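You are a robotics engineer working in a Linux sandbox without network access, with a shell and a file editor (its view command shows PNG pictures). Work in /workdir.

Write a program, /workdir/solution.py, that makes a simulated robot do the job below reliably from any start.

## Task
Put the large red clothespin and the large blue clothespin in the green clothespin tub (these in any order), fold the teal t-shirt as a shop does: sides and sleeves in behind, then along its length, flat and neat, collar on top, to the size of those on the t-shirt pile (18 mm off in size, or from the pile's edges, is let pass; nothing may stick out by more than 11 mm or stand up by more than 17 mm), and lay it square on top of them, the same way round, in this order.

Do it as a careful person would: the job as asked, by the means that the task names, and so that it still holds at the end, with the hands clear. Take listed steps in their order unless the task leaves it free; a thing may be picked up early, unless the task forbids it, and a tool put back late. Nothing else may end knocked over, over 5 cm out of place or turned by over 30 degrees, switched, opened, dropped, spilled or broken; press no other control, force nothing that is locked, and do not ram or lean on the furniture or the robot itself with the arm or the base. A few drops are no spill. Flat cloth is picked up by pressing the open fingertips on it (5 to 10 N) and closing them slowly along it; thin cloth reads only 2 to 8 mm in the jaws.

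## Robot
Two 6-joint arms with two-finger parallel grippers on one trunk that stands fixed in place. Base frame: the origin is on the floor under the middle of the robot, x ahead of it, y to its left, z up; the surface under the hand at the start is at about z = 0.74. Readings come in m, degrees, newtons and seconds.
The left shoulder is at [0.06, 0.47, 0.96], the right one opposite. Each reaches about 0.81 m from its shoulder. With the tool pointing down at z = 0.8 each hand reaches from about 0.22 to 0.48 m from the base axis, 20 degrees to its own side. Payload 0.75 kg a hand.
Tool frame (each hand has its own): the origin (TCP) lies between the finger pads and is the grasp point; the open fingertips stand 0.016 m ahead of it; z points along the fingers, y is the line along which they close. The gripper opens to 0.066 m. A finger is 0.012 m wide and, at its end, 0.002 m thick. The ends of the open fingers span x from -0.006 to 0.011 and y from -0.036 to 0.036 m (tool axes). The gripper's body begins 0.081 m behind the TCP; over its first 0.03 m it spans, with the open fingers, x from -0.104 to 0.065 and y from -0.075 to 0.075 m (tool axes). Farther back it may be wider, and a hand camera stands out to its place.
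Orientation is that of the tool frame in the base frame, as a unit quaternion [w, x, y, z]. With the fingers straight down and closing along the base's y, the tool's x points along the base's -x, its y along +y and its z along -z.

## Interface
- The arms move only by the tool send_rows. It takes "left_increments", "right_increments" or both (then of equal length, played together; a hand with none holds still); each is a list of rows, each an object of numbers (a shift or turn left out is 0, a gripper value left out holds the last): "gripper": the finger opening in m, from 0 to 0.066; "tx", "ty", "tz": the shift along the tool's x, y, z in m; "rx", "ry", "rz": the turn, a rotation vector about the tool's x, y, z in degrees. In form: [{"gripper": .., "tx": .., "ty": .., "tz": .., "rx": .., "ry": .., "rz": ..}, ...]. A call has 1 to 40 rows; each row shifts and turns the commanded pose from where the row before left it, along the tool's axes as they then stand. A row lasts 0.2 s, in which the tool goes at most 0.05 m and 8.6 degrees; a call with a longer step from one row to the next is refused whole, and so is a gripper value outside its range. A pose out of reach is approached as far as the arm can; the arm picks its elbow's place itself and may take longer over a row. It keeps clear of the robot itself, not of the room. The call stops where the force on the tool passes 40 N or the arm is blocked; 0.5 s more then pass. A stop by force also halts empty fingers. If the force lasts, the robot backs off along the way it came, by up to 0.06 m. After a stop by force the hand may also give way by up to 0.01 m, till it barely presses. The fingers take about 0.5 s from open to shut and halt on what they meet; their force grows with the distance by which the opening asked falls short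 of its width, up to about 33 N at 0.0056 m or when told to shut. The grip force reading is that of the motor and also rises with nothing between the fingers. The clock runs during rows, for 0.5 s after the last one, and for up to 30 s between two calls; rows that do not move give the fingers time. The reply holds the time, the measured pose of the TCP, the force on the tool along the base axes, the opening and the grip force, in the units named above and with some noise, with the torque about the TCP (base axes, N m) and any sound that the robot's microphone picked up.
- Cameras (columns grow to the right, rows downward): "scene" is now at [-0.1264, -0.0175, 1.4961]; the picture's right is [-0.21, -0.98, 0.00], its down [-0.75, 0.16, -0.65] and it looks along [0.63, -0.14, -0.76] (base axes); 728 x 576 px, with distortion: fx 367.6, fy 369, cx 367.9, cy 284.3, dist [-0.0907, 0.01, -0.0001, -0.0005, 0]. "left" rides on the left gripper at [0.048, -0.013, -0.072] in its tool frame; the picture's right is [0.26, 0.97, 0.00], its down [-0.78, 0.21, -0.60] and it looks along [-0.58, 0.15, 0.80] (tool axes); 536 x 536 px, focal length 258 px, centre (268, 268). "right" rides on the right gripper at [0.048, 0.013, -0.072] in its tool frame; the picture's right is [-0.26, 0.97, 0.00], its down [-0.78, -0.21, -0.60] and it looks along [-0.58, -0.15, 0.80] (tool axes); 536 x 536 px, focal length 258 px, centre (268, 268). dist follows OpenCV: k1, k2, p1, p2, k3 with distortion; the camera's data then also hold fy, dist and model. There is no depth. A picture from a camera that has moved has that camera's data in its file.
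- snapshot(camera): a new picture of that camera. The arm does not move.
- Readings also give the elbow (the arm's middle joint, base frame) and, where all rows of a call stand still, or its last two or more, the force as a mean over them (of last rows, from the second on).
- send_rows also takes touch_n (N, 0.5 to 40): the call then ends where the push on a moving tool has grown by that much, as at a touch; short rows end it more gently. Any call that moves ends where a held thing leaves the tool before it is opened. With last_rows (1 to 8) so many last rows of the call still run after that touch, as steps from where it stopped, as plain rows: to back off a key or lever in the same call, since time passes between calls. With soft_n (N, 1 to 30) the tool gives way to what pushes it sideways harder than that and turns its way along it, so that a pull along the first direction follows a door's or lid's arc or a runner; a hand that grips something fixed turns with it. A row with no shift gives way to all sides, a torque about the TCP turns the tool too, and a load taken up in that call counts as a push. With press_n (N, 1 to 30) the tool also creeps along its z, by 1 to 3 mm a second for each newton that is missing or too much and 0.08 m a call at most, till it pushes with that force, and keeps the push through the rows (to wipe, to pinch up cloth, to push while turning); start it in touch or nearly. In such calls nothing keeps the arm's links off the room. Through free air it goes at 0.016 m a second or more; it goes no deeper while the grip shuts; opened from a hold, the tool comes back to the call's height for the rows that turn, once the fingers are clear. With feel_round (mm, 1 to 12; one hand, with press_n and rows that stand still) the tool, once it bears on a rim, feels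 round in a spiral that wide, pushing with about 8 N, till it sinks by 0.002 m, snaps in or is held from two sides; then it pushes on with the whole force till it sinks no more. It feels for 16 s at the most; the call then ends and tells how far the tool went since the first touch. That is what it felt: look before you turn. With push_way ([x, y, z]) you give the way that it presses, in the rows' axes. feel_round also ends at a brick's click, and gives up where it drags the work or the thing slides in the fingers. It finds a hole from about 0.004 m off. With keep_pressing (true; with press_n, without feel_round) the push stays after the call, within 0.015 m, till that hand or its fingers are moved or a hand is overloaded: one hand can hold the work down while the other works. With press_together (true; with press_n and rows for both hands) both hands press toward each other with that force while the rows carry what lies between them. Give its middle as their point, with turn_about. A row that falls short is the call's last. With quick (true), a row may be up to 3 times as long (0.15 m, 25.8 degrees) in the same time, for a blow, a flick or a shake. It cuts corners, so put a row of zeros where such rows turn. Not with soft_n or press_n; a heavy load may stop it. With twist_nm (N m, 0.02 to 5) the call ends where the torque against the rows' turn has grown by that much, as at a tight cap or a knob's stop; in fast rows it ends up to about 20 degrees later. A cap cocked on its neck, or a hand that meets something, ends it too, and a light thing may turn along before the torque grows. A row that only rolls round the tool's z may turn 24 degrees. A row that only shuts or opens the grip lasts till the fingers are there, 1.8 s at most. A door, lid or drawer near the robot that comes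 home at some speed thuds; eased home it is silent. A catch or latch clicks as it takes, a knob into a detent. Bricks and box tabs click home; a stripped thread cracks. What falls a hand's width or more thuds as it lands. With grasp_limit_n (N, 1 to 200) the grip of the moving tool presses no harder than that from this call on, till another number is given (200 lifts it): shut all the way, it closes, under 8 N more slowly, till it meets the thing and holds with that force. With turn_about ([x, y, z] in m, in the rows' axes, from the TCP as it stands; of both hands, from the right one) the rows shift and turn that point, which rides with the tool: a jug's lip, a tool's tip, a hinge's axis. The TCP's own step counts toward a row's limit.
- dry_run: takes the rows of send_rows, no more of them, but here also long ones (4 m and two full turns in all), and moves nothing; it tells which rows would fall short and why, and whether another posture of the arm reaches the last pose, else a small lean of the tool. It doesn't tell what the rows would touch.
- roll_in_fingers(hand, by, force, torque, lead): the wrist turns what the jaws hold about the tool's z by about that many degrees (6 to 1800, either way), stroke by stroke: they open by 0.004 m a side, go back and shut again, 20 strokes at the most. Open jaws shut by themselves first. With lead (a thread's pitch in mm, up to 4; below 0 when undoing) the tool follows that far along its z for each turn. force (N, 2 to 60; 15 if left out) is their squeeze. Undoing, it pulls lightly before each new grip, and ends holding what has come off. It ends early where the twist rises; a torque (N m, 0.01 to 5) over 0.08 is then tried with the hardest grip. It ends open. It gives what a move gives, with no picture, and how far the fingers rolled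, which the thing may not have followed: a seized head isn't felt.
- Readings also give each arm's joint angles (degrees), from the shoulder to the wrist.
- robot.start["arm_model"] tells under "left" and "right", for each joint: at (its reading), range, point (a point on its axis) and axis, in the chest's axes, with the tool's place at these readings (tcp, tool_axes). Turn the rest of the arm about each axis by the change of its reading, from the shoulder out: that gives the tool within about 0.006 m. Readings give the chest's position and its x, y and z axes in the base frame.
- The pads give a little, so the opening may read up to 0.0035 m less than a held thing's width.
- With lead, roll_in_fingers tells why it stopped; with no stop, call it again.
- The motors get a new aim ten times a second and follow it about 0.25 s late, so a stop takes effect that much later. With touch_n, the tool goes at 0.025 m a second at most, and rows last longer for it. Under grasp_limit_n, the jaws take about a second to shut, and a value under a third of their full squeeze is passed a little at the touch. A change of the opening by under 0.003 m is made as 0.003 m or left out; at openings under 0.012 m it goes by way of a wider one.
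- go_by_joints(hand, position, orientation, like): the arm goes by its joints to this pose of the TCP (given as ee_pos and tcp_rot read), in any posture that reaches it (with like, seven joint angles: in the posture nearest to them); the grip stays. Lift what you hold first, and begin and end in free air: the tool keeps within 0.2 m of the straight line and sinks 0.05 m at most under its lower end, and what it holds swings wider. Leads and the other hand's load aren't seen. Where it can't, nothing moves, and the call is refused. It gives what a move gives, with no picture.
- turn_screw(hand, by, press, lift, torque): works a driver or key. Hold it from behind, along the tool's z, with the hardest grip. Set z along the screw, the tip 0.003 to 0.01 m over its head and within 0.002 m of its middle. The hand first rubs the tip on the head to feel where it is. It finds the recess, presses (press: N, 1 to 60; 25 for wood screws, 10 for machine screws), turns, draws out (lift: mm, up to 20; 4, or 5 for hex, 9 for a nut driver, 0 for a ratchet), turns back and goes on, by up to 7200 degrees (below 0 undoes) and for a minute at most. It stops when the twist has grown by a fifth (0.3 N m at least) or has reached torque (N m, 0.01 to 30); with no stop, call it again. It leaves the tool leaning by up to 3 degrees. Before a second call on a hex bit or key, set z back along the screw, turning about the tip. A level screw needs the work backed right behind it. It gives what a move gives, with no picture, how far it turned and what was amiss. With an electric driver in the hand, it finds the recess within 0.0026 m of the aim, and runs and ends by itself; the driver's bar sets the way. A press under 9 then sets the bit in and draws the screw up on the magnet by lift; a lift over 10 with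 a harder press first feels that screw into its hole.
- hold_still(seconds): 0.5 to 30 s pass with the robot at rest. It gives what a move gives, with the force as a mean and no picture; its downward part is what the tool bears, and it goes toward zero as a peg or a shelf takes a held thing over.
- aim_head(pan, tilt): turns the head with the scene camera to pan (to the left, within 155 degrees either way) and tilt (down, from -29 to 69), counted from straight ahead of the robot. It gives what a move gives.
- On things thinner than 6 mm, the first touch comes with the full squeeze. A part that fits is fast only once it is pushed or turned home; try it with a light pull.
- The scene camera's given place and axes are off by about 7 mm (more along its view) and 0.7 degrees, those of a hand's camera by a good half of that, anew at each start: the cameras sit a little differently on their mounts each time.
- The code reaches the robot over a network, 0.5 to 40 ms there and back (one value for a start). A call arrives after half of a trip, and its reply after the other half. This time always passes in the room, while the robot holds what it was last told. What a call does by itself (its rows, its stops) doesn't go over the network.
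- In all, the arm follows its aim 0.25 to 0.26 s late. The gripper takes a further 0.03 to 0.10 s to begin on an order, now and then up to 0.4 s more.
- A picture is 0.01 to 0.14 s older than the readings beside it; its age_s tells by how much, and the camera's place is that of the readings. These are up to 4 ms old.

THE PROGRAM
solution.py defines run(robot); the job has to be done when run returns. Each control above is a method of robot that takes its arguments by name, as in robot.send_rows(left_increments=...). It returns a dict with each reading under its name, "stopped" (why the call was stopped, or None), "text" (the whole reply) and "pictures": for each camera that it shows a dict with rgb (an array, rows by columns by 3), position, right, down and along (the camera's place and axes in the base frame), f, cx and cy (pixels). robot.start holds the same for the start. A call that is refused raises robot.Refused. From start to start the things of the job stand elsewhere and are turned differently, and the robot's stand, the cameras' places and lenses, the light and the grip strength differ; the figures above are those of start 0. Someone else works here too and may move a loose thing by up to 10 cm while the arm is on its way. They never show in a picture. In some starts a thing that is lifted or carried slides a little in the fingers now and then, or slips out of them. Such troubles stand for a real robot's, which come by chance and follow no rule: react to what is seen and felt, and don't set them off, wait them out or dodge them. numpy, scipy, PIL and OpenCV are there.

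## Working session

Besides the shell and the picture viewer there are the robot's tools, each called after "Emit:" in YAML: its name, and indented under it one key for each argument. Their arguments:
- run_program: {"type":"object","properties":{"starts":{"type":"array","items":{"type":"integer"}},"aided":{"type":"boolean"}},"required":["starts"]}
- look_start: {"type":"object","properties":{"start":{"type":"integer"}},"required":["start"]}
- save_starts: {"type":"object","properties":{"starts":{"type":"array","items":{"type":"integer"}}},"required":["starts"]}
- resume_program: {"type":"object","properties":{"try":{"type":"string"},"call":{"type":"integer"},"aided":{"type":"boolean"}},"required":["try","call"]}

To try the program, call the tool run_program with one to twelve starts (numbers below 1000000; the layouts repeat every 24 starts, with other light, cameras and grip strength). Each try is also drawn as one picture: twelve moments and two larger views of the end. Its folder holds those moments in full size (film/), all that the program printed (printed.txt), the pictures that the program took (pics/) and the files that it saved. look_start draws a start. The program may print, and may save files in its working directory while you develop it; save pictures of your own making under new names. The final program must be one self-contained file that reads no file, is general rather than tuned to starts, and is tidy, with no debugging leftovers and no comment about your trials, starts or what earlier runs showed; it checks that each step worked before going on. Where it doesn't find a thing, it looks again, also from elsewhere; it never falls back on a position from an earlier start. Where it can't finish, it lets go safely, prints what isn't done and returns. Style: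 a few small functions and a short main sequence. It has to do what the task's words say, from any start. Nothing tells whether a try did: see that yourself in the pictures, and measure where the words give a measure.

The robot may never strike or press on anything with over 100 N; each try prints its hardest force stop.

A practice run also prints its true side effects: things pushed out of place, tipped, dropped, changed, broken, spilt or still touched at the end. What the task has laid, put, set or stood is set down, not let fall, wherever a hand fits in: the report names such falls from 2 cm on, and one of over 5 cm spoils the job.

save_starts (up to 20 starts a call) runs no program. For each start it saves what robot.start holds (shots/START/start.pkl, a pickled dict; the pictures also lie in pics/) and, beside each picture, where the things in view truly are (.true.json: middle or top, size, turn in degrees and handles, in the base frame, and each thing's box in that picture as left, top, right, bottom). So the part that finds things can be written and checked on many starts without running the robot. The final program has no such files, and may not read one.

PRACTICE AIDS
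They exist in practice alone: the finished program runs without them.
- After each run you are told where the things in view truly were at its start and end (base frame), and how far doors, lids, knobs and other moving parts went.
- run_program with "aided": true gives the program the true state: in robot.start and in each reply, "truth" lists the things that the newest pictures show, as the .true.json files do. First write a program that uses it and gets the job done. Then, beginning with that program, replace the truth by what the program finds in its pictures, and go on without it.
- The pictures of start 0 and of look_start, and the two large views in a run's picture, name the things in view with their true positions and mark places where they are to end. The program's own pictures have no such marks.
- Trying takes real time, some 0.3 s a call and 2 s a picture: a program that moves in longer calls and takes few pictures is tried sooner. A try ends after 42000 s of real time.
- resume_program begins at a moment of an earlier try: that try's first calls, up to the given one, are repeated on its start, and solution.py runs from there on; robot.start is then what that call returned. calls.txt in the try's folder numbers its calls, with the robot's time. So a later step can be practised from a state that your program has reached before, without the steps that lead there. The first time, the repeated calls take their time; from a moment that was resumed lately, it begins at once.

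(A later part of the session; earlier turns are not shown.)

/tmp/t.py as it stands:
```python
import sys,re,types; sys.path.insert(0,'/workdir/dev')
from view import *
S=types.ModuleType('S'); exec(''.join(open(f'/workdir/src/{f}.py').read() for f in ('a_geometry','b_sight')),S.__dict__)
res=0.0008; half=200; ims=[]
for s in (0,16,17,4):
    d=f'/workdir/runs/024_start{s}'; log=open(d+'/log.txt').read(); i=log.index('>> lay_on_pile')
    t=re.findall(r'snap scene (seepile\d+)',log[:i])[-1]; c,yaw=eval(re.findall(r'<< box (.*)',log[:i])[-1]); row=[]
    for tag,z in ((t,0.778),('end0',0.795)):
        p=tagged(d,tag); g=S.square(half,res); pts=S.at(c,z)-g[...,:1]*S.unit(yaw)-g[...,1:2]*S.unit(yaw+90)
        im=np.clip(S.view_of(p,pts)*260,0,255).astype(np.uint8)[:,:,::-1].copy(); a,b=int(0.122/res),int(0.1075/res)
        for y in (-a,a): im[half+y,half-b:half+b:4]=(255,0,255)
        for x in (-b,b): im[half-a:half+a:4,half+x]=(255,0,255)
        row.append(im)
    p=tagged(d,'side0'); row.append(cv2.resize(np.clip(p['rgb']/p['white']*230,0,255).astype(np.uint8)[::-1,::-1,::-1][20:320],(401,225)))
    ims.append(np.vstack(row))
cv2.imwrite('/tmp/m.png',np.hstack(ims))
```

```bash
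cd /workdir && cat src/d_shirt.py
```

```text
# ---------------------------------------------------------------- pinching cloth

def on_cloth(hand, point, yaw=None):
    """The fingertips on a point of the table, leaning if they can so that both touch it."""
    way = radial(hand, point)
    if yaw is not None and abs(near_angle(yaw, way) - way) < 40:
        way = near_angle(yaw, way)
    pose = reach(hand, point + UP * (TABLE + 0.012), yaw, toward=way)
    return shifted(pose, point + UP * TABLE - tips(pose))


def sunk(poses, opening, depth):
    """The poses with their lower fingertips this far below what they stand on."""
    return {h: landed(pose, opening, tips(pose)[2] - depth) for h, pose in poses.items()}


def hover(arms, poses, opening):
    """Holds the open hands just over the cloth and corrects their poses for what the arms lag."""
    low = sunk(poses, opening, 0)
    arms.play(leg(raised(low, 0.075), opening), leg(raised(low, 0.027)))
    return {h: shifted(pose, (arms.aim[h] - arms.pose(h))[:3] * [0.6, 0.6, 0.8]) for h, pose in poses.items()}


def nip(arms, poses, opening, least):
    """Presses the open fingertips on the cloth and closes them slowly along it, harder where they catch too little."""
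    hands = list(poses)
    for press in (0.012, 0.018, 0.025):
        arms.play(leg(sunk(poses, opening, -0.015), opening), leg(sunk(poses, opening, press - 0.003), step=0.015),
                  leg(sunk(poses, 0.014, press + 0.003), 0.014, rows=3), leg(sunk(poses, 0, press), 0.0))
        poses = {h: pose for h, pose in poses.items() if arms.width(h) < least}
        if not poses or press > 0.02:
            break
        opening = min(opening + 0.007, 0.066)
        arms.play(leg(sunk(poses, 0, 0), 0.03, rows=2), leg(sunk(poses, opening, -0.03), opening))
    need(all(map(arms.holds, hands)), 'the fingers caught no cloth')


def pinch(arms, scene, points, yaws=None, least=0.0015):
    """Takes the cloth at these points, which each hand looks for again from close by."""
    poses = hover(arms, {h: on_cloth(h, point, yaws and yaws[h]) for h, point in points.items()}, 0.042)
    for hand, point in points.items():
        off = offset(scene, arms.look(hand), point + UP * (TABLE + 0.006), 'teal')
        arms.learn(scene, off)
        poses[hand] = shifted(poses[hand], off)
    nip(arms, poses, 0.042, least)
    return {h: at(tips(pose), 0) for h, pose in poses.items()}


def carry(arms, *legs):
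    arms.play(*legs)
    need(all(map(arms.holds, HANDS)), 'the t-shirt slipped out')


# ---------------------------------------------------------------- laying the shirt out

def lay_toward(arms, site):
    """Lifts the shirt between both hands and lays it down toward the robot."""
    left, right = (at(tips(arms.aim[h]), 0) for h in HANDS)
    span, angle, yaws = apart(left, right), near_angle(heading(left - right), 90, 360), {h: arms.aim[h][3] for h in HANDS}

    def hold(point, z, part=1.0, lean=0):
        turn = (92 - angle) * part
        return leg(pair(point, span, angle + turn, z, {h: yaws[h] + turn / 2 for h in HANDS}, lean), step=0.04)

    carry(arms, hold((left + right) / 2, 0.9, 0.1), hold([0.48, site.y + 0.06], 1.15, 0.55, 20),
          hold([0.68, site.y], 1.2, lean=20), leg(HANDS, rows=2),
          *(hold([site.near + x, site.y], z) for x, z in ((0.36, 1.1), (0.18, 0.91), (0.04, 0.79), (0, 0.768))))
    let_go(arms)


def take_trailing(arms, holder, angle):
    """Draws the shirt out with one hand and takes the tip that trails with the other."""
    trail(arms, holder)
    scene = arms.look()
    outline = cloth(scene)
    pinch(arms, scene, {OTHER[holder]: inward(tip(outline, angle), outline, 0.012)})


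def spread(arms, site, scene, outline, twice):
    """Draws a heap out by a tip, takes the tip that trails and lays the shirt down between the two."""
    first = inward(tip(outline, 85), outline, 0.016)
    if apart(first, SHOULDER['left']) > 0.695:
        pinch(arms, scene, {'right': first})
        carry_on = reach('right', [0.45, 0.08, 0.775], arms.aim['right'][3])
        arms.play(leg(raised({'right': arms.aim['right']}, 0.05)), leg({'right': carry_on}, step=0.03))
        let_go(arms, hands=['right'])
        scene = arms.look()
        outline = cloth(scene)
        first = inward(tip(outline, 85), outline, 0.016)
    pinch(arms, scene, {'left': first}, {'left': heading(first - outline.mean(0)) - 105})
    take_trailing(arms, 'left', -90 if twice else -50)
    if twice:
        arms.play(leg({'left': moved('left', arms.aim['left'], -UP * 0.09)}))
        let_go(arms, hands=['left'])
        take_trailing(arms, 'right', 90)
    lay_toward(arms, site)


def turn_over(arms, site, scene, outline):
    """Lays a shirt that is spread askew down anew, by its far tip and the end that lies farther from it."""
    far = tip(outline, 0)
    end = max(tip(outline, 90), tip(outline, -90), key=lambda point: apart(point, far))
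    points = sorted((inward(point, outline, 0.012) for point in (far, end)), key=lambda point: -point[1])
    pinch(arms, scene, dict(zip(HANDS, points)))
    lay_toward(arms, site)


def lay_by_hem(arms, site, scene, outline, angle):
    """Lets the shirt hang from the hem's corners and lays it down away from the robot."""
    corners = [inward(tip(outline, angle + 180 + aside), outline, 0.008) for aside in (-45, 45)]
    points = pinch(arms, scene, dict(zip(HANDS, sorted(corners, key=lambda point: -point[1]))))
    span, end = apart(*points.values()), min(site.near + 0.39, 0.685)
    way = ((0.47, 1.0, 20), (0.32, 1.27, 35), (0.2, 1.27, 35), (0.2, 1.27, 35), (0.28, 1.16, 25),
           (end - 0.17, 0.91, 20), (end - 0.04, 0.79, 20), (end, 0.765, 20))
    carry(arms, *(leg(pair([x, site.y * (0.7 - x) / 0.5], span, 90, z, lean=lean), rows=2) for x, z, lean in way))
    let_go(arms)


def lay_by_side(arms, site, scene, outline, angle, side):
    """Takes one side by hem and shoulder and lays it nearest to the robot, the collar to the right."""
    corner, angle = side_line(outline, angle, side)
    u, v = unit(angle), unit(angle + 90) * side
    hem = corner - v * 0.016 + u * (ends(outline, corner, angle, -0.022 * side)[0] + 0.016)
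    shoulder = corner - v * 0.027 + u * (ends(outline, corner, angle, -0.022 * side)[1] - 0.014)
    while apart(hem, SHOULDER['left']) > 0.68 and apart(hem, corner) < 0.08:
        hem = hem + u * 0.003
    while shoulder[0] < site.near and apart(shoulder, corner) > 0.33:
        shoulder = shoulder - u * 0.003
    pinch(arms, scene, {'left': hem, 'right': shoulder})
    lay_toward(arms, site)


def fold_lines(outline, angle):
    """The frame of a shirt that lies crosswise, taken from its far edge, and its neck (or None)."""
    corner, angle = side_line(outline, angle, 1)
    origin = corner - unit(angle + 90) * BODY_WIDTH / 2
    return origin, angle, collar(outline, origin, angle)


def next_move(scene, outline, moves):
    """The step and its arguments that bring the shirt nearer to lying flat and crosswise, front up."""
    (angle, misfit), size = hem_angle(outline), area(outline)
    if misfit < 0.0105 and abs(angle + 90) < 30 and size > 0.11:
        origin, angle, neck = fold_lines(outline, angle)
        ready = size > 0.14 and misfit < 0.008 and neck is not None and abs((neck - origin) @ unit(angle + 90)) < 0.035
        return None if ready and front_rib(scene, neck, angle) > 0.052 else (lay_by_side, angle, 1)
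    if misfit < 0.008 and abs(angle + 180) < 30 and np.ptp(outline @ unit(angle)) > 0.435:
        return lay_by_side, angle, -1
    if misfit < (0.011 if size > 0.085 else 0.008) and abs(near_angle(angle, 0)) < 60:
        return lay_by_hem, angle
    return (turn_over,) if size > 0.075 and np.ptp(outline[:, 1]) > 0.42 else (spread, bool(moves))


def lay_out(arms, site):
    moves = []
    while len(moves) < 16:
        scene = arms.look()
        outline = cloth(scene)
        move = next_move(scene, outline, moves)
        if move is None:
            return scene
        step, *args = (spread, True) if moves[-3:] == [move[0]] * 3 else move
        moves.append(step)
        with suppress(Miss):
            attempt(arms, 1, step, site, scene, outline, *args)
    raise Miss('the t-shirt does not come to lie flat')


# ---------------------------------------------------------------- folding

def take_far_fold(arms, scene):
    """Lifts the shirt at hem and shoulder by the line on which its far side is to fold; returns that line's length."""
    outline = cloth(scene)
    origin, angle, neck = fold_lines(outline, hem_angle(outline)[0])
    u, v = unit(angle), unit(angle + 90)
    at_hem, at_shoulder = FAR_FOLD['left'], FAR_FOLD['right'] + np.clip((neck - origin) @ v, -0.02, 0.02)
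    points = {'left': origin + v * at_hem + u * (ends(outline, origin, angle, at_hem)[0] + 0.014),
              'right': origin + v * at_shoulder + u * (ends(outline, origin, angle, at_shoulder)[1] - 0.017)}
    yaws = {'left': angle, 'right': angle + 180}
    points = pinch(arms, scene, points, yaws, 0.0033)
    span = apart(*points.values()) + 0.014
    carry(arms, leg(pair(sum(points.values()) / 2 - v * 0.04, span, angle + 180, 0.9, yaws), step=0.035))
    return span


def far_fold_at(site, span, x, z, backs=(0, 0), step=0.03):
    """The held line so far beyond the strip's near edge and above the table."""
    u, v = unit(STRIP_ANGLE), unit(STRIP_ANGLE + 90)
    return leg({h: reach(h, at(site.strip, TABLE + z) + u * along + v * (x + FAR_FOLD[h] - 0.19 - back), STRIP_ANGLE + 90 - 90 * SIDE[h])
                for h, along, back in zip(HANDS, (-0.228, span - 0.228), backs)}, step=step)


def lay_in_z(arms, site, span, wider):
    """Lets the shirt hang from its far fold and lays it down in a Z, so that both sides go in behind."""
    def hold(x, z, step, more=wider, backs=(0, 0.016)):
        return far_fold_at(site, span, x + more, z + more, backs, step)

    carry(arms, far_fold_at(site, span, 0.15, 0.2, step=0.04), hold(0.205, 0.413, 0.04, 0), leg(HANDS, rows=2),
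          hold(0.115, 0.358, 0.027, 0), hold(0.035, 0.278, 0.027, 0), hold(-0.05, 0.198, 0.027), hold(-0.035, 0.168, 0.027),
          hold(0.074, 0.116, 0.022, backs=(0, 0)), hold(0.13, 0.066, 0.022, backs=(0, 0)),
          far_fold_at(site, span, 0.19 + 2 * wider, 0.028, step=0.022))


def fold_sides(arms, site, scene):
    span, wider = take_far_fold(arms, scene), STRIP_WIDTH - 0.193
    for _ in range(4):
        lay_in_z(arms, site, span, wider)
        lack = STRIP_WIDTH - np.diff(edges(cloth(arms.look(), TABLE + 0.008), site.strip, STRIP_ANGLE, (-0.04, 0.04))).mean()
        if abs(lack) < 0.005:
            break
        wider += np.clip(0.8 * lack, -0.015, 0.015)
    let_go(arms, 0.022)


def edges(outline, origin, angle, stations):
    """How far to the left of a line the outline's right and left edges lie, at these distances along it."""
    return np.array([ends(outline, origin + unit(angle) * along, angle + 90, 0) for along in stations])


def strip_of(scene):
    """Outline, direction and cross-fold middle of the shirt with its sides folded in."""
    outline = cloth(scene, TABLE + 0.008)
    corners, angles = zip(*(side_line(outline, STRIP_ANGLE, side, 0.08, 0.36) for side in (1, -1)))
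    origin, angle = np.mean(corners, 0), np.mean(angles)
    length = ((outline - origin) @ unit(angle)).max()
    need(length > SHIRT_LENGTH - 0.03 and np.ptp(outline @ unit(angle + 90)) < PILE_WIDTH + 0.03, 'the sides are not folded in')
    middle = origin + unit(angle) * (length / 2 + 0.006)
    return outline, angle, middle + unit(angle + 90) * (edges(outline, middle, angle, (-0.04, 0.04)).mean() - 0.002)


def take_middle(arms, angle, middle):
    """Pinches all layers of the strip on its cross fold, the hands leaning apart to come close together."""
    v = unit(angle + 90)
    for span in np.arange(GRIP_SPAN, 0.14, 0.004):
        poses = {h: straddling(h, at(middle, TABLE) + v * s * span / 2 - unit(radial(h, middle)) * 0.005, angle, 38, 0, (1, 5, 5))
                 for h, s in SIDE.items()}
        if sum(SIDE[h] * (pose[:3] + rot(pose).apply(GRIPPER_CORNER)) for h, pose in poses.items()) @ v > 0.008:
            break
    nip(arms, hover(arms, poses, BITE), BITE, 0.0056)


class Hang:
    """The strip as it hangs folded in half between the hands."""

    def __init__(self, arms, angle, middle):
        v = unit(angle + 90)
        self.asides = {h: (tips(arms.pose(h)) - middle) @ v for h in HANDS}
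        self.outs = {h: -SIDE[h] * np.degrees(np.arcsin(rot(arms.aim[h]).apply(UP) @ v)) for h in HANDS}
        self.roll, self.wider = 22, 0.013

    def at(self, point, z, angle, pitch=0, roll=1.0, part=1.0, step=0.03):
        return leg({h: straddling(h, at(point, z) + unit(angle + 90) * (self.asides[h] + SIDE[h] * part * self.wider / 2), angle,
                                  self.outs[h] + roll * self.roll, pitch, (1, 1.2, 3)) for h in HANDS}, step=step)

    def over(self, pile, along, height, pitch, roll=1.0, step=0.022):
        return self.at(pile[0] + unit(pile[1]) * (along - PILE_LENGTH / 2), PILE_TOP + height, pile[1], pitch, roll, step=step)


def lift_middle(arms, hang, angle, middle, pile):
    turn = pile[1] - angle
    carry(arms, hang.at(middle, 0.82, angle, roll=0, part=0.5, step=0.02),
          hang.at([0.37, middle[1] - 0.03], 0.99, angle + turn * 0.2, 8, 0.1), hang.at([0.41, 0.03], 1.055, angle + turn * 0.55, 15, 0.2),
          hang.at([0.47, -0.06], 1.06, angle + turn * 0.9, 28, 0.6))


def drape(arms, hang, pile):
    """Lets the hanging ends down behind the pile's far edge and draws the fold nearly to its near edge."""
    carry(arms, hang.over(pile, 0.278, 0.272, 38, step=0.035), leg(HANDS, rows=2), hang.over(pile, 0.278, 0.215, 36),
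          hang.over(pile, 0.23, 0.195, 32), hang.over(pile, 0.167, 0.15, 26), hang.over(pile, 0.1, 0.088, 19, 0.8),
          hang.over(pile, 0.055, 0.048, 15, 0.6), hang.over(pile, 0.03, 0.028, 14, 0.5, 0.015))


def lay_on_pile(arms, strip, pile):
    """Lifts the strip, which folds it in half, and draws it over the pile with the hem's half below."""
    _, angle, middle = strip
    take_middle(arms, angle, middle)
    hang, aim = Hang(arms, angle, middle), pile
    lift_middle(arms, hang, angle, middle, pile)
    for tries_left in (2, 1, 0):
        drape(arms, hang, aim)
        outline = cloth(arms.look(), PILE_TOP + 0.018)
        aside = edges(outline, *pile, (0.06, 0.085)).mean()
        if abs(aside) < 0.008 or not tries_left:
            break
        aim = aim[0] - unit(pile[1] + 90) * np.clip(0.7 * aside, -0.015, 0.015), pile[1]
        carry(arms, hang.over(aim, 0.1, 0.13, 20, 0.8, 0.04), hang.over(aim, 0.18, 0.21, 31, step=0.04))
    short = np.percentile((outline - pile[0]) @ unit(pile[1]), 3) + 0.094
    poses = hang.over(aim, 0.03 - np.clip(short, 0, 0.032), 0.023, 14, 0.5)[0]
    arms.play(leg({h: shifted(pose, at(arms.aim[h] - arms.pose(h), 0) * 0.8) for h, pose in poses.items()}, step=0.01))
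    leave_fold(arms)
    pat_flat(arms, *pile)


def leave_fold(arms):
    arms.play(leg(HANDS, 0.03, rows=3),
              leg({h: moved(h, arms.aim[h], UP * 0.007 - rot(arms.aim[h]).apply(UP) * 0.035) for h in HANDS}, step=0.014))
    park(arms)


def pat_flat(arms, middle, yaw):
    """Presses the fold and then the rest of the folded shirt down with the open fingertips."""
    spots = ((-0.095, -0.045, 0), (-0.095, 0.045, 0), (-0.075, 0, 0), (-0.05, -0.08, 90), (0.04, -0.085, 90),
             (0.04, 0.085, 90), (-0.05, 0.08, 90), (-0.04, 0, 0), (0.02, 0, 0))
    legs = []
    for u, v, turn in spots:
        pose = reach('right', at(middle + unit(yaw) * u + unit(yaw + 90) * v, 0.8), yaw + turn)
        above, down = ({'right': landed(pose, 0.066, PILE_TOP + height)} for height in (0.054, 0.002))
        legs += [leg(above, 0.066), leg(down, step=0.02), leg(['right']), leg(above)]
    arms.play(leg(raised(legs[0][0], 0.05)), *legs)
    park(arms, ['right'])


# ---------------------------------------------------------------- the pile

def see_pile(arms, colour='orange', z=PILE_TOP - 0.01):
    arms.play(leg({'right': reach('right', [0.6, -0.6, 1.12], 0)}))
    return cloth(arms.look(), z, colour, GRID[GRID[:, 0, 0] < 0.85][:, GRID[0, :, 1] < 0.05])


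def push_pile(arms, pile, goal, lean, lag):
    """Pushes the pile's side with both fingertips, along the arc that ends at the goal."""
    (centre, yaw), turn = pile, goal[1] - pile[1]
    chord = (goal[0] - centre) / np.sinc(turn / 360)
    along, across = chord @ unit(yaw + turn / 2), chord @ unit(yaw + turn / 2 + 90)
    side = np.copysign(1, across)
    lever = np.clip((0.008 * np.radians(turn) - side * PILE_WIDTH / 2 * along) / (side * max(abs(across), 0.01)), -0.06, 0.06)

    def at_side(part, gap, height=0.002):
        now, mean = yaw + turn * part, yaw + turn * part / 2
        point = centre + (unit(mean) * along + unit(mean + 90) * across) * part * np.sinc(part * turn / 360)
        point = point + unit(now) * lever - unit(now + 90) * side * (PILE_WIDTH / 2 + gap)
        pose = moved('right', pose_at(at(point, 0.76), now + 90 * side, lean, now + 90 * side), toward=now)
        opening = min(0.066, 0.007 / (1e-6 + abs(rot(pose).apply([0, 1, 0])[2])))
        pose = landed(tips_over(pose, point), opening, TABLE + 0.002)
        return leg({'right': moved('right', pose, UP * (height - 0.002))}, opening, 0.02 if height < 0.01 else 0.045)

    arms.play(at_side(0, 0.043, 0.12), at_side(0, 0.043), *(at_side(part, 0.012 - (0.012 + lag) * part) for part in np.linspace(0, 1, 8)),
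              at_side(1, 0.037), at_side(1, 0.037, 0.12))


def move_pile(arms, pile, goal, covered=False):
    """The pile goes square to the side that is pushed, so a long way is made of two arcs."""
    for _ in range(5):
        way, stage = goal[0] - pile[0], goal
        if abs(way @ unit(pile[1] + 90)) < 0.02:
            break
        if np.linalg.norm(way) > 0.19:
            yaw = np.clip(2 * near_angle(heading(way) - 90, 0) - (pile[1] + goal[1]) / 2, -33, 33)
            stage = pile[0] + unit((pile[1] + yaw) / 2 + 90) * way[1] * 0.55, yaw
        push_pile(arms, pile, stage, *((22, 0.011) if covered else (15, 0.003)))
        pile = box(see_pile(arms, 'teal', PILE_TOP + 0.012) if covered else see_pile(arms))
    return pile


def fold_onto_pile(arms, site):
    fold_sides(arms, site, lay_out(arms, site))
    strip = strip_of(arms.look())
    home = box(see_pile(arms))
    pile = move_pile(arms, home, (at([max(0.408, site.near + 0.115), strip[0][:, 1].min() - 0.108], 0), 17))
    try:
        attempt(arms, 1, lay_on_pile, strip, pile)
    except Miss:
        move_pile(arms, pile, home)
        raise
    return pile, home


# ---------------------------------------------------------------- the job

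class Site:
    """The table's left edge, and the nearest x and the middle y of the room in which the shirt is laid out."""

    def __init__(self, arms):
        front, self.left = table_edges(arms.look())
        self.near = max(0.285, front + 0.028)
        self.strip = at([max(0.405, front + 0.165), min(0.14, self.left - 0.26)], 0)
        self.y = np.clip(see_pile(arms)[:, 1].max() + 0.29, 0, 0.06)
        park(arms, ['right'])


def run(robot):
    arms = Arms(robot)
    todo = ['put the clothespins in the tub', 'fold the t-shirt onto the pile', 'put the pile back', 'put the tub back']
    try:
        robot.aim_head(pan=0, tilt=46)
        park(arms)
        site = Site(arms)
        attempt(arms, 4, stow_pin, site, 'red', -0.014)
        attempt(arms, 4, stow_pin, site, 'blue', 0.014)
        todo.pop(0)
        tub_home = find(arms, 'green', site)[1][0]
        aside = min(0.43, site.left - 0.08)
        attempt(arms, 3, carry_tub, site, at([0.83 - 0.4 * aside, aside], 0))
        pile, home = attempt(arms, 3, fold_onto_pile, site)
        todo.pop(0)
        move_pile(arms, pile, home, covered=True)
        todo.pop(0)
        attempt(arms, 3, carry_tub, site, tub_home)
    except (Miss, robot.Refused) as trouble:
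        put_down(arms)
        print(f'Not done: {"; ".join(todo)} ({trouble})')
```

```bash
cd /workdir && cat dev/hooks.py dev/b.sh dev/mk.py; echo ------; cat dev/x.py; echo ------; cat dev/x025.py; echo -----; cat dev/t.py dev/fake.py; echo ----; cat /tmp/m5.py
```

```text
# ================================================================ development hooks
import sys, time
LAYOUT = {(0.553, 0.215): 0, (0.531, 0.215): 1, (0.615, 0.159): 2, (0.46, 0.087): 3, (0.554, 0.218): 4, (0.544, 0.256): 5, (0.586, 0.096): 6, (0.534, 0.153): 7, (0.541, 0.194): 8, (0.449, 0.037): 9, (0.465, 0.265): 10, (0.522, 0.044): 11, (0.604, 0.17): 12, (0.545, 0.276): 13, (0.592, 0.271): 14, (0.564, 0.336): 15, (0.532, 0.129): 16, (0.576, 0.312): 17, (0.461, 0.0): 18, (0.631, 0.127): 19, (0.571, 0.119): 20, (0.639, 0.137): 21, (0.577, 0.123): 22, (0.463, 0.253): 23}
DEV = type('Dev', (), dict(n=0, t0=time.time(), truth=None, tags={}, arms=None, layout=None, pile={}))

def log(*a):
    with open('log.txt', 'a') as f: f.write(' '.join(str(np.round(x, 3)) if isinstance(x, (np.ndarray, float)) else str(x) for x in a) + '\n')

class Spy:
    def __init__(s, robot): s.robot, s.start, s.Refused = robot, robot.start, robot.Refused
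    def __getattr__(s, name):
        def call(**kw):
            r = getattr(s.robot, name)(**kw); DEV.n += 1
            for t in r.get('truth', []):
                if 'teal' in t['name']: DEV.truth = t
                if 'folded' in t['name']: DEV.pile[t['name'].split()[1]] = t
            if name == 'send_rows':
                A = DEV.arms; A.reading = r
                for h in HANDS:
                    if h + '_increments' in kw:
                        p = A.pose(h)
                        log(f"#{DEV.n} t={r['t']} r={time.time()-DEV.t0:.0f} {h[0]} {np.round(p[:3],3)} {np.round(p[3:]).astype(int)} err={np.round((p-A.aim[h])[:3]*1000).astype(int)} F={r[h+'_wrist_force']} w={A.width(h)}")
                x = ' | '.join(l for l in r['text'].split('\n') if not l.startswith(('left_', 'right_', 'chest', 'head', 'stops so far', 'left joints', 'right joints', 't:')))
                if x: log('   !!', x[:220])
            return r
        return call

_look, _init = Arms.look, Arms.__init__
def _new_init(s, robot):
    DEV.arms = s; _init(s, robot)
def _new_look(s, camera='scene', tag=None):
    pic = _look(s, camera)
    if tag is None:
        f = sys._getframe(1)
        while f.f_code.co_name in ('hover', 'pinch', 'wrapped'): f = f.f_back
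        name = f.f_code.co_name.replace('_', '') + ('' if camera == 'scene' else camera[0].upper())
        DEV.tags[name] = DEV.tags.get(name, -1) + 1; tag = f'{name}{DEV.tags[name]}'
    t = DEV.truth
    log(f"#{DEV.n} snap {camera} {tag}", *([f"own={t['own_corners']} neck={t['neck']} open={t['lies_open']} top={t['top_z']}", t.get('corners') if tag.startswith('end') else ''] if t and camera == 'scene' else []), pic['error'] if camera == 'scene' else '')
    if camera == 'scene' and DEV.pile and not tag.startswith(('find', 'overtub', 'layout', 'spread', 'take', 'foldsides')):
        log('   PILE', tag, {k: [b for a, b in v.items() if a not in ('name', 'box', 'size')] for k, v in DEV.pile.items()})
    np.savez_compressed(f'tag_{tag}.npz', **{k: np.array(v) for k, v in pic.items() if k in ('white', 'rgb', 'position', 'right', 'down', 'along', 'f', 'fy', 'cx', 'cy', 'dist')})
    return pic
Arms.look, Arms.__init__ = _new_look, _new_init

def brief(x):
    if isinstance(x, np.ndarray): return np.round(x, 3).tolist() if x.size < 7 else '[..]'
    if isinstance(x, (float, np.floating)): return round(float(x), 3)
    if isinstance(x, dict): return 'pic' if 'rgb' in x else {k: brief(v) for k, v in x.items()}
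    if isinstance(x, (tuple, list)): return [brief(v) for v in x]
    if isinstance(x, Arms): return 'A'
    if hasattr(x, '__name__'): return x.__name__
    return brief(vars(x)) if hasattr(x, '__dict__') else x

def trace(name, enter=True):
    f = globals()[name]
    def wrapped(*a, **k):
        if enter: log('>>', name, brief(a[1:]))
        try: r = f(*a, **k)
        except Miss as m:
            log('MISS', name, m); raise
        if r is not None or not enter: log('<<', name, brief(r))
        return r
    wrapped.__name__ = name; globals()[name] = wrapped

def start_tracing():
    for n in 'stow_pin carry_tub spread turn_over lay_by_hem lay_by_side fold_sides take_middle lay_on_pile push_pile put_down pinch'.split(): trace(n)
    for n in 'locate in_tub offset hem_angle fold_lines front_rib box strip_of table_edges'.split(): trace(n, False)

_run = run
def run(robot):
    T = {t['name']: t for t in robot.start.get('truth', [])}
    if 'peg tub' in T: DEV.layout = LAYOUT.get(tuple(T['peg tub']['top'][:2]))
    if 'experiment' in globals(): experiment()
    start_tracing()
    _run(Spy(robot))
#!/bin/sh
cd /workdir && python3 dev/mk.py src/a_geometry.py src/b_sight.py src/c_arms.py src/d_shirt.py dev/hooks.py "$@" && python3 -c "import solution"
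import sys
open('/workdir/solution.py','w').write('\n'.join(open(f).read() for f in sys.argv[1:]))
------

def experiment():
    global attempt, leave_fold, edges, fold_sides, take_far_fold, take_middle, pat_flat, Hang
    L = DEV.layout; K = {0: 0, 1: 1, 3: 2, 4: 3, 5: 4, 6: 5, 23: 6, 10: 7, 15: 8, 16: 9, 17: 10, 7: 11}.get(L, 0)
    _edges, _leave, _sides, _far, _pat = edges, leave_fold, fold_sides, take_far_fold, pat_flat
    state = {}
    def edges(*a):
        e = _edges(*a); log('   edges', sys._getframe(1).f_code.co_name, (e * 1000).astype(int).tolist()); return e
    def packet(arms, pile, tag):
        o = cloth(arms.look('scene', tag), PILE_TOP + 0.014)
        e = _edges(o, pile[0], pile[1], (-0.1, -0.05, 0, 0.05, 0.085)); f = _edges(o, pile[0], pile[1] - 90, (-0.08, -0.055, 0, 0.055, 0.08))
        log('PACKET', tag, 'R', (e[:, 0] * 1000).astype(int), 'L', (e[:, 1] * 1000).astype(int), 'near', (f[:, 0] * 1000).astype(int), 'far', (f[:, 1] * 1000).astype(int))
    def shot(arms, name, angle, middle, cams=('left', 'right', 'scene')):
        for cam in cams: arms.look(cam, f'{name}{cam[0].upper()}')
        F = np.array([unit(angle), unit(angle + 90), UP]); r = arms.reading
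        log('STAGE', name, repr({h: dict(tip=np.round(F @ (tips(arms.pose(h)) - middle) * 1000, 1).tolist(), aim=np.round(F @ (tips(arms.aim[h]) - middle) * 1000, 1).tolist(),
            y=np.round(F @ rot(arms.pose(h)).apply([0, 1, 0]), 3).tolist(), F=np.round(F @ r[h + '_wrist_force'], 1).tolist(), M=np.round(F @ r[h + '_moment'], 2).tolist(), w=arms.width(h)) for h in HANDS}))
    def staged(arms, angle, middle, name, press=0.012, slide=0.0, du=0.0):
        u, v = unit(angle), unit(angle + 90); log('TRIAL', name, round(angle, 2), np.round(middle, 4).tolist(), press, slide, du)
        for span in np.arange(GRIP_SPAN, 0.14, 0.004):
            poses = {h: straddling(h, at(middle, TABLE) + v * s * span / 2 + u * s * du / 2 - unit(radial(h, middle)) * (0.0 if slide else 0.005), angle, 38, 0, (1, 5, 5)) for h, s in SIDE.items()}
            if sum(SIDE[h] * (pose[:3] + rot(pose).apply(GRIPPER_CORNER)) for h, pose in poses.items()) @ v > 0.008: break
        poses = hover(arms, poses, BITE); shot(arms, name + 'h', angle, middle, ('left', 'right'))
        low = {h: shifted(p, -unit(radial(h, middle)) * slide) for h, p in poses.items()}
        arms.play(leg(sunk(poses, BITE, -0.015), BITE), leg(sunk(poses, BITE, -0.003)), leg(sunk(low, BITE, press - 0.003), step=0.015)); shot(arms, name + 'p', angle, middle)
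        arms.play(leg(sunk(low, 0.036, press), 0.036, rows=2)); shot(arms, name + 'm', angle, middle)
        arms.play(leg(sunk(low, 0.014, press + 0.003), 0.014, rows=2), leg(sunk(low, 0, press), 0.0)); shot(arms, name + 'c', angle, middle)
        need(all(map(arms.holds, HANDS)), 'the fingers caught no cloth')
        hang = Hang(arms, angle, middle)
        carry(arms, hang.at(middle, 0.82, angle, roll=0, part=0.5, step=0.02), hang.at(middle, 0.85, angle, roll=0, part=0.5, step=0.02)); shot(arms, name + 'u', angle, middle)
        return hang
    def take_middle(arms, angle, middle):
        state['hang'] = staged(arms, angle, middle, 'F', du=0.0035)
    _Hang = Hang
    def Hang(*a): return state.pop('hang') if 'hang' in state else _Hang(*a)
    def take_far_fold(arms, scene):
        if 'again' not in state:
            state['span'] = _far(arms, scene); return state['span']
        angle, middle = state.pop('again'); u, v = unit(angle), unit(angle + 90)
        o = cloth(scene, TABLE + 0.008); along = (o - middle) @ u; a0, a1 = np.percentile(along, 4), along.max()
        f0 = _edges(o, middle, angle, (a0 + 0.025,))[0, 1] - 0.007; f1 = _edges(o, middle, angle, (a1 - 0.055,))[0, 1] - 0.009
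        pts = {'left': middle + v * f0 + u * (ends(o, middle, angle, f0 - 0.008)[0] + 0.016), 'right': middle + v * f1 + u * (ends(o, middle, angle, f1 - 0.008)[1] - 0.018)}
        yaws = {'left': angle, 'right': angle + 180}
        got = pinch(arms, scene, {'left': pts['left']}, yaws, 0.0033)
        got['left'] = got['left'] - u * 0.11
        arms.play(leg({'left': moved('left', arms.aim['left'], UP * 0.04)}), leg({'left': moved('left', arms.aim['left'], UP * 0.04 - u * 0.11)}, step=0.03))
        got.update(pinch(arms, scene, {'right': pts['right']}, yaws, 0.0033))
        carry(arms, leg(pair(sum(got.values()) / 2 - v * 0.02, state['span'] - 0.04, angle + 180, 0.86, yaws), step=0.035),
              leg(pair(sum(got.values()) / 2 - v * 0.04, state['span'], angle + 180, 0.92, yaws), step=0.035))
        return state['span']
    def fold_sides(arms, site, scene):
        _sides(arms, site, scene)
        if state.get('tried'): return
        state['tried'] = True
        for name, shift, kw in (('A', 0, {}), ('B', 0, dict(press=0.022)), ('C', 0, dict(slide=0.008)), ('D', -0.012, {})):
            _, angle, middle = strip_of(arms.look('scene', name + 's')); middle = middle + unit(angle) * shift
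            hang = staged(arms, angle, middle, name, **kw)
            arms.play(hang.at(middle - unit(angle) * 0.04, 0.775, angle, roll=0, part=0.5)); let_go(arms)
            state['again'] = angle, middle
            _sides(arms, site, arms.look('scene', name + 'r'))
    def leave_fold(arms):
        f = sys._getframe(1).f_locals; pile = f['pile']; log('HANG', brief(f['hang']))
        packet(arms, pile, 'pulled'); _leave(arms); packet(arms, pile, 'end0')
        c, yaw = pile; u, v = unit(yaw), unit(yaw + 90)
        o = cloth(arms.look('scene', 'end0b'), PILE_TOP + 0.014); mid = _edges(o, c, yaw, (-0.09, -0.07)).mean()
        nu, nv = (at(DEV.truth['neck'], 0) - c) @ np.c_[u, v]; off = mid - nv; way = np.copysign(max(abs(off), 0.02) + 0.004, off)
        p = c + u * 0.055 + v * (nv + np.sign(off) * 0.065) if K % 2 else c + u * (nu - 0.022) + v * nv
        log('DRAG', 'shoulder' if K % 2 else 'neck', np.array([mid, nu, nv, way]))
        pose = tips_over(reach('right', at(p, 0.8), yaw), p); z = lambda h, by=0: {'right': landed(shifted(pose, v * by), 0.03, h)}
        arms.play(leg(z(0.88), 0.03), leg(z(0.83))); pose = shifted(pose, at(arms.aim['right'] - arms.pose('right'), 0) * 0.6)
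        arms.play(leg(z(0.785), step=0.02)); arms.play(leg(['right'], 0.0, rows=2)); arms.look('right', 'dragR')
        arms.play(leg(z(0.822), step=0.02), leg(z(0.822, way), step=0.012), leg(z(0.805, way))); arms.look('scene', 'dragged')
        arms.play(leg(['right'], 0.025, rows=2)); park(arms, ['right']); packet(arms, pile, 'end1')
    def pat_flat(arms, *pile):
        _pat(arms, *pile); packet(arms, pile, 'end2')
    _attempt = attempt
    def attempt(arms, tries, step, *args):
        return _attempt(arms, 2 if step.__name__ == 'fold_onto_pile' else tries, step, *args)
------

def experiment():
    global STRIP_WIDTH, GRIP_SPAN, attempt, leave_fold, edges
    L = DEV.layout; k = {0: 0, 1: 1, 3: 2, 4: 3, 5: 4, 6: 5, 23: 6, 10: 7, 15: 8, 16: 9, 17: 10, 7: 11}.get(L, 0)
    STRIP_WIDTH, GRIP_SPAN = ((0.18, 0.086), (0.19, 0.086), (0.2, 0.086), (0.18, 0.108))[k % 4]
    for h in HANDS: FAR_FOLD[h] += (STRIP_WIDTH - 0.19) / 2
    log('VARIANT', STRIP_WIDTH, GRIP_SPAN)
    _edges, _leave = edges, leave_fold
    def edges(*a):
        e = _edges(*a); log('   edges', sys._getframe(1).f_code.co_name, (e * 1000).astype(int).tolist()); return e
    def packet(arms, pile, tag):
        o = cloth(arms.look('scene', tag), PILE_TOP + 0.014)
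        e = _edges(o, pile[0], pile[1], (-0.1, -0.05, 0, 0.05, 0.085)); f = _edges(o, pile[0], pile[1] - 90, (-0.08, -0.055, 0, 0.055, 0.08))
        log('PACKET', tag, 'R', (e[:, 0] * 1000).astype(int), 'L', (e[:, 1] * 1000).astype(int), 'near', (f[:, 0] * 1000).astype(int), 'far', (f[:, 1] * 1000).astype(int))
    def side_views(arms, pile, n):
        c, yaw = pile
        with suppress(Miss):
            P = {h: pose_at(at(c + unit(yaw + 90) * s * 0.3, 0.778), yaw - 90 * s, 28, yaw - 90 * s) for h, s in SIDE.items()}
            arms.play(leg({h: moved(h, p, UP * 0.1) for h, p in P.items()}, 0.066), leg({h: moved(h, p) for h, p in P.items()}))
            arms.look('left', f'sideL{n}'); arms.look('right', f'sideR{n}')
            park(arms)
    def pat(arms, pile, spots, turn):
        c, yaw = pile; legs = []
        for u, v in spots:
            p = reach('right', at(c + unit(yaw) * u + unit(yaw + 90) * v, 0.8), yaw + turn)
            legs += [leg({'right': landed(p, 0.066, 0.835)}, 0.066), leg({'right': landed(p, 0.066, 0.783)}, step=0.02), leg(['right']), leg({'right': landed(p, 0.066, 0.835)})]
        arms.play(leg(raised(legs[0][0], 0.05)), *legs)
        arms.play(leg(raised(legs[0][0], 0.07)))
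    def leave_fold(arms):
        f = sys._getframe(1).f_locals; pile = f['pile']; log('HANG', brief(f['hang']))
        packet(arms, pile, 'pulled')
        _leave(arms); packet(arms, pile, 'end0'); side_views(arms, pile, 0)
        pat(arms, pile, [(-0.1, -0.045), (-0.1, 0.045), (-0.08, 0)], 0); arms.look('scene', 'pat0')
        pat(arms, pile, [(-0.05, -0.08), (0.04, -0.085), (0.04, 0.085), (-0.05, 0.08)], 90); arms.look('scene', 'pat1')
        pat(arms, pile, [(-0.04, 0), (0.02, 0)], 0); park(arms, ['right']); packet(arms, pile, 'end1'); side_views(arms, pile, 1)
    _attempt = attempt
    def attempt(arms, tries, step, *args):
        return _attempt(arms, 1 if step.__name__ == 'fold_onto_pile' else tries, step, *args)
-----
"""Dry run of the shirt stages with made-up pictures: python3 dev/t.py [layout ...]"""
import sys,glob,os; sys.path[:0]=['/workdir','/workdir/dev']
from fake import *
from view import tagged
import solution as S, cv2
os.makedirs('/tmp/dry',exist_ok=True); os.chdir('/tmp/dry'); open('log.txt','w').close()
S.offset=lambda *a: np.zeros(3)
real=lambda t,s=0: tagged(f'/workdir/runs/020_start{s}',t)
base=real('flat')
def synth(poly,pile=None,Y=0):
    p=dict(base); im=np.zeros_like(p['rgb']); im[:]=p['white'].astype(np.uint8)
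    if pile is not None:
        q=np.array([pile+S.unit(Y)[:2]*a*0.114+S.unit(Y+90)[:2]*b*0.104 for a,b in ((1,1),(1,-1),(-1,-1),(-1,1))])
        cv2.fillPoly(im,[(S.project(p,np.c_[q,np.full(4,0.78)])*16).astype(np.int32)],(225,115,50),shift=4)
    uv=S.project(p,np.c_[poly,np.full(len(poly),0.745)]); cv2.fillPoly(im,[(uv*16).astype(np.int32)],(70,150,150),shift=4)
    p['rgb']=im; return p
half=[(0,0.172),(0.26,0.172),(0.255,0.2),(0.36,0.25),(0.415,0.165),(0.447,0.1075),(0.48,0.055),(0.466,0.02)]
sh=np.array(half+[(u,-v) for u,v in half[::-1]])
def place(uv,o,a): return np.array(o)+uv[:,:1]*S.unit(a)[:2]+uv[:,1:]*S.unit(a+90)[:2]
X=float(os.environ.get('X',0.405))
def script():
    strip=lambda: place(np.c_[sh[:,0]-0.238,sh[:,1].clip(-0.095,0.095)],[X,0.14],S.STRIP_ANGLE)
    pk=np.c_[np.maximum(sh[:,0],0.238)-0.36,np.clip(sh[:,1],-0.1075,0.1075)]
    return dict(layout=[real('heap'),real('lay1'),real('flat'),real('R')], spread=[synth(np.array([[0.38,0.38],[0.33,0.1],[0.36,-0.02],[0.42,0.0],[0.5,-0.02],[0.5,0.1]]))],
      foldontopile=[synth(strip())], seepile=[synth(strip(),[0.48,-0.52],0)]*2+[synth(strip(),[0.45,-0.35],18),synth(strip(),[max(0.415,X-0.045),-0.205],14)]+[synth(place(pk,[0.48,-0.52],0))]*3, foldsides=[synth(strip())]*49, leavefold=[synth(place(pk,[0.415,-0.2],14))]*9, layonpile=[synth(place(pk,[max(0.415,X-0.045)+0.015,-0.2],14))]*4, packet=[synth(place(pk,[0.415,-0.2],14))]*9, init=[real('start')])
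class F(Fake):
    def snapshot(s,camera):
        f=sys._getframe(1)
        while f.f_code.co_name in ('call','look','_new_look','wrapped'): f=f.f_back
        q=s.pics.get(f.f_code.co_name.replace('_',''),[]) if camera=='scene' else []
        return {'pictures':{camera:q.pop(0) if q else base}}
    def send_rows(s,**k):
        k0=k; n=max(len(v) for v in k.values())
        for i in range(n):
            r=Fake.send_rows(s,**{a:v[i:i+1] for a,v in k.items()}); r['t']=round(r['t']-0.5*(i<n-1),1)
            P=[]
            for h in S.HANDS:
                R=Rot.from_quat(np.roll(r[h+'_tcp_rot'],-1)); P.append(r[h+'_ee_pos']+R.apply(BODY))
            d=S.cKDTree(P[0]).query(P[1])[0].min()
            if d<0.02: print('CLOSE',round(d,3),r['t'],np.round(r['left_ee_pos'],3))
        for h in S.HANDS:
            if r[h+'_grip_width']==0.004: r[h+'_grip_width']=0.007
        return r
BODY=np.array([[x,y,z] for x in np.linspace(-0.104,0.065,18) for y in np.linspace(-0.075,0.075,7) for z in (-0.081,-0.111) if abs(y)<0.03 or abs(x)<0.035])
S.stow_pin=S.carry_tub=lambda *a: None
S.find=lambda *a: (None,(np.zeros(3),0))
for N in [int(a) for a in sys.argv[1:]] or [0]:
    R=F(N,{}); 
    if hasattr(S,'experiment'):
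        S.DEV.layout=N; S.experiment(); del S.experiment
    R.pics=script(); R.start['pictures']['scene']=base; S.run(R); print(N,R.r['t'])
"""Run solution.py against a kinematic stand-in that replays given pictures."""
import sys, pickle, json, os, numpy as np
sys.path.insert(0,'/workdir/dev'); from cam import load
from scipy.spatial.transform import Rotation as Rot
class Fake:
    class Refused(Exception): pass
    def __init__(s,n,pics):
        s.start=pickle.load(open(f'/workdir/shots/{n}/start.pkl','rb')); s.truth=json.load(open(f'/workdir/shots/{n}/pics/000_scene.true.json'))['things']
        s.start['truth']=s.truth; s.r=dict(s.start); s.pics=pics; s.rows=0; s.tag=None
    def aim_head(s,**k): return s.r
    def send_rows(s,**k):
        s.r=dict(s.r); s.r['stopped']=None; s.r['text']=''
        for h in ('left','right'):
            rows=k.get(h+'_increments',[]); assert len(rows)<=40
            p=np.array(s.r[h+'_ee_pos'],float); R=Rot.from_quat(np.roll(s.r[h+'_tcp_rot'],-1))
            for row in rows:
                t=[row.get(a,0) for a in ('tx','ty','tz')]; w=[row.get(a,0) for a in ('rx','ry','rz')]
                assert np.linalg.norm(t)<=0.05 and np.linalg.norm(w)<=8.6,(t,w)
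                p=p+R.apply(t); R=R*Rot.from_rotvec(w,degrees=True)
                if 'gripper' in row: assert 0<=row['gripper']<=0.066; s.r[h+'_grip_width']=max(row['gripper'],0.004)
                sh=np.array([0.06,0.47 if h=='left' else -0.47,0.96]); d=np.linalg.norm(p-R.apply([0,0,0.2])-sh)
                if d>0.596: print('FAR',h,np.round(p,3),round(d,3))
                w=p-R.apply([0,0,0.2])-sh; yw=np.degrees(np.arctan2(w[1],w[0])); el=np.degrees(np.arcsin(w[2]/d)-np.arccos(min((d*d-0.0035)/(0.6*d),1)))
                F=Rot.from_euler('ZY',[yw,-(90+el)],degrees=True)*Rot.from_matrix(np.diag([-1.,1,-1])); q=(F.inv()*R).as_euler('ZYZ',degrees=True)
                if abs(q[0])>135 or q[1]<12 or q[1]>122 or abs(q[2])>171: print('WRIST',h,np.round(p,3),np.round(q),'t',s.r['t'])
                body=p+R.apply([[x,y,-0.081] for x in (-0.104,0.065) for y in (-0.075,0.075)])
                if body[:,2].min()<0.742: print('LOW',h,np.round(p,3),round(body[:,2].min(),3))
                if ((body[:,0]<0.17)&(body[:,2]<0.835)).any(): print('PLATE',h,np.round(p,3))
            s.r[h+'_ee_pos']=list(p); s.r[h+'_tcp_rot']=list(np.roll(R.as_quat(),1))
        s.rows+=max(len(v) for a,v in k.items() if a.endswith('increments')); s.r['t']=round(s.r['t']+0.5+0.2*max(len(v) for a,v in k.items() if a.endswith('increments')),1)
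        return s.r
    def snapshot(s,camera):
        tag=sys._getframe(2).f_locals.get('tag')
        p,tr=s.pics(camera,tag)
        return {'pictures':{camera:p},'truth':tr or s.truth}
----
import sys; sys.argv=['','026']; sys.path[:0]=['/workdir/dev','/tmp']
from m4 import *
def tips_aside(pic,middle,angle,opening):
    cells=S.square(60,0.001)[38:103]
    light=S.view_of(pic,middle+cells[...,:1]*S.UP+cells[...,1:2]*S.unit(angle)).max(2)
    light=np.minimum(light,0.4)
    ridge=(np.minimum(light[:,:-10],light[:,10:])-light[:,5:-5]).clip(0).sum(0)
    ridge=cv2.GaussianBlur(ridge[None],(0,0),2)[0]; n=round(opening*1000)+2
    score=ridge[:-n]+ridge[n:]
    return (score.argmax()-(len(score)-1)/2)/1000,score.max(),light
ims=[]
for s in (0,1,3,4,5,6,7,10,15,16,17,23):
  for n,a,c,st,tr in g.trials(s):
    u,v=S.unit(a),S.unit(a+90); r={}
    for h,o in (('left','right'),('right','left')):
        p=tagged(f'/workdir/runs/026_start{s}',n+'h'+h[0].upper()); t=np.array(st['h'][o]['tip'])/1000; P=S.at(c,0)+u*t[0]+v*t[1]+S.UP*t[2]
        r[h]=tips_aside(p,P,a,0.06); im=cv2.resize((r[h][2][::-1]*600).clip(0,255).astype(np.uint8),None,fx=1.9,fy=1.9); im=cv2.cvtColor(im,cv2.COLOR_GRAY2BGR)
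        for k in (-31,31): im[::3,int((60+k+r[h][0]*1000)*1.9)]=(0,0,255)
        cv2.putText(im,f'{s}{n}{h[0]}',(3,12),0,0.45,(0,255,255),1); ims.append(im)
    print(s,n,'right tips seen %+.0f (%.1f) left tips seen %+.0f (%.1f) du %+.1f'%(r['left'][0]*1000,r['left'][1],r['right'][0]*1000,r['right'][1],(r['right'][0]-r['left'][0])*500))
while len(ims)%8: ims.append(ims[0]*0)
cv2.imwrite('/tmp/m.png',np.vstack([np.hstack(ims[k:k+8]) for k in range(0,len(ims),8)]))
```

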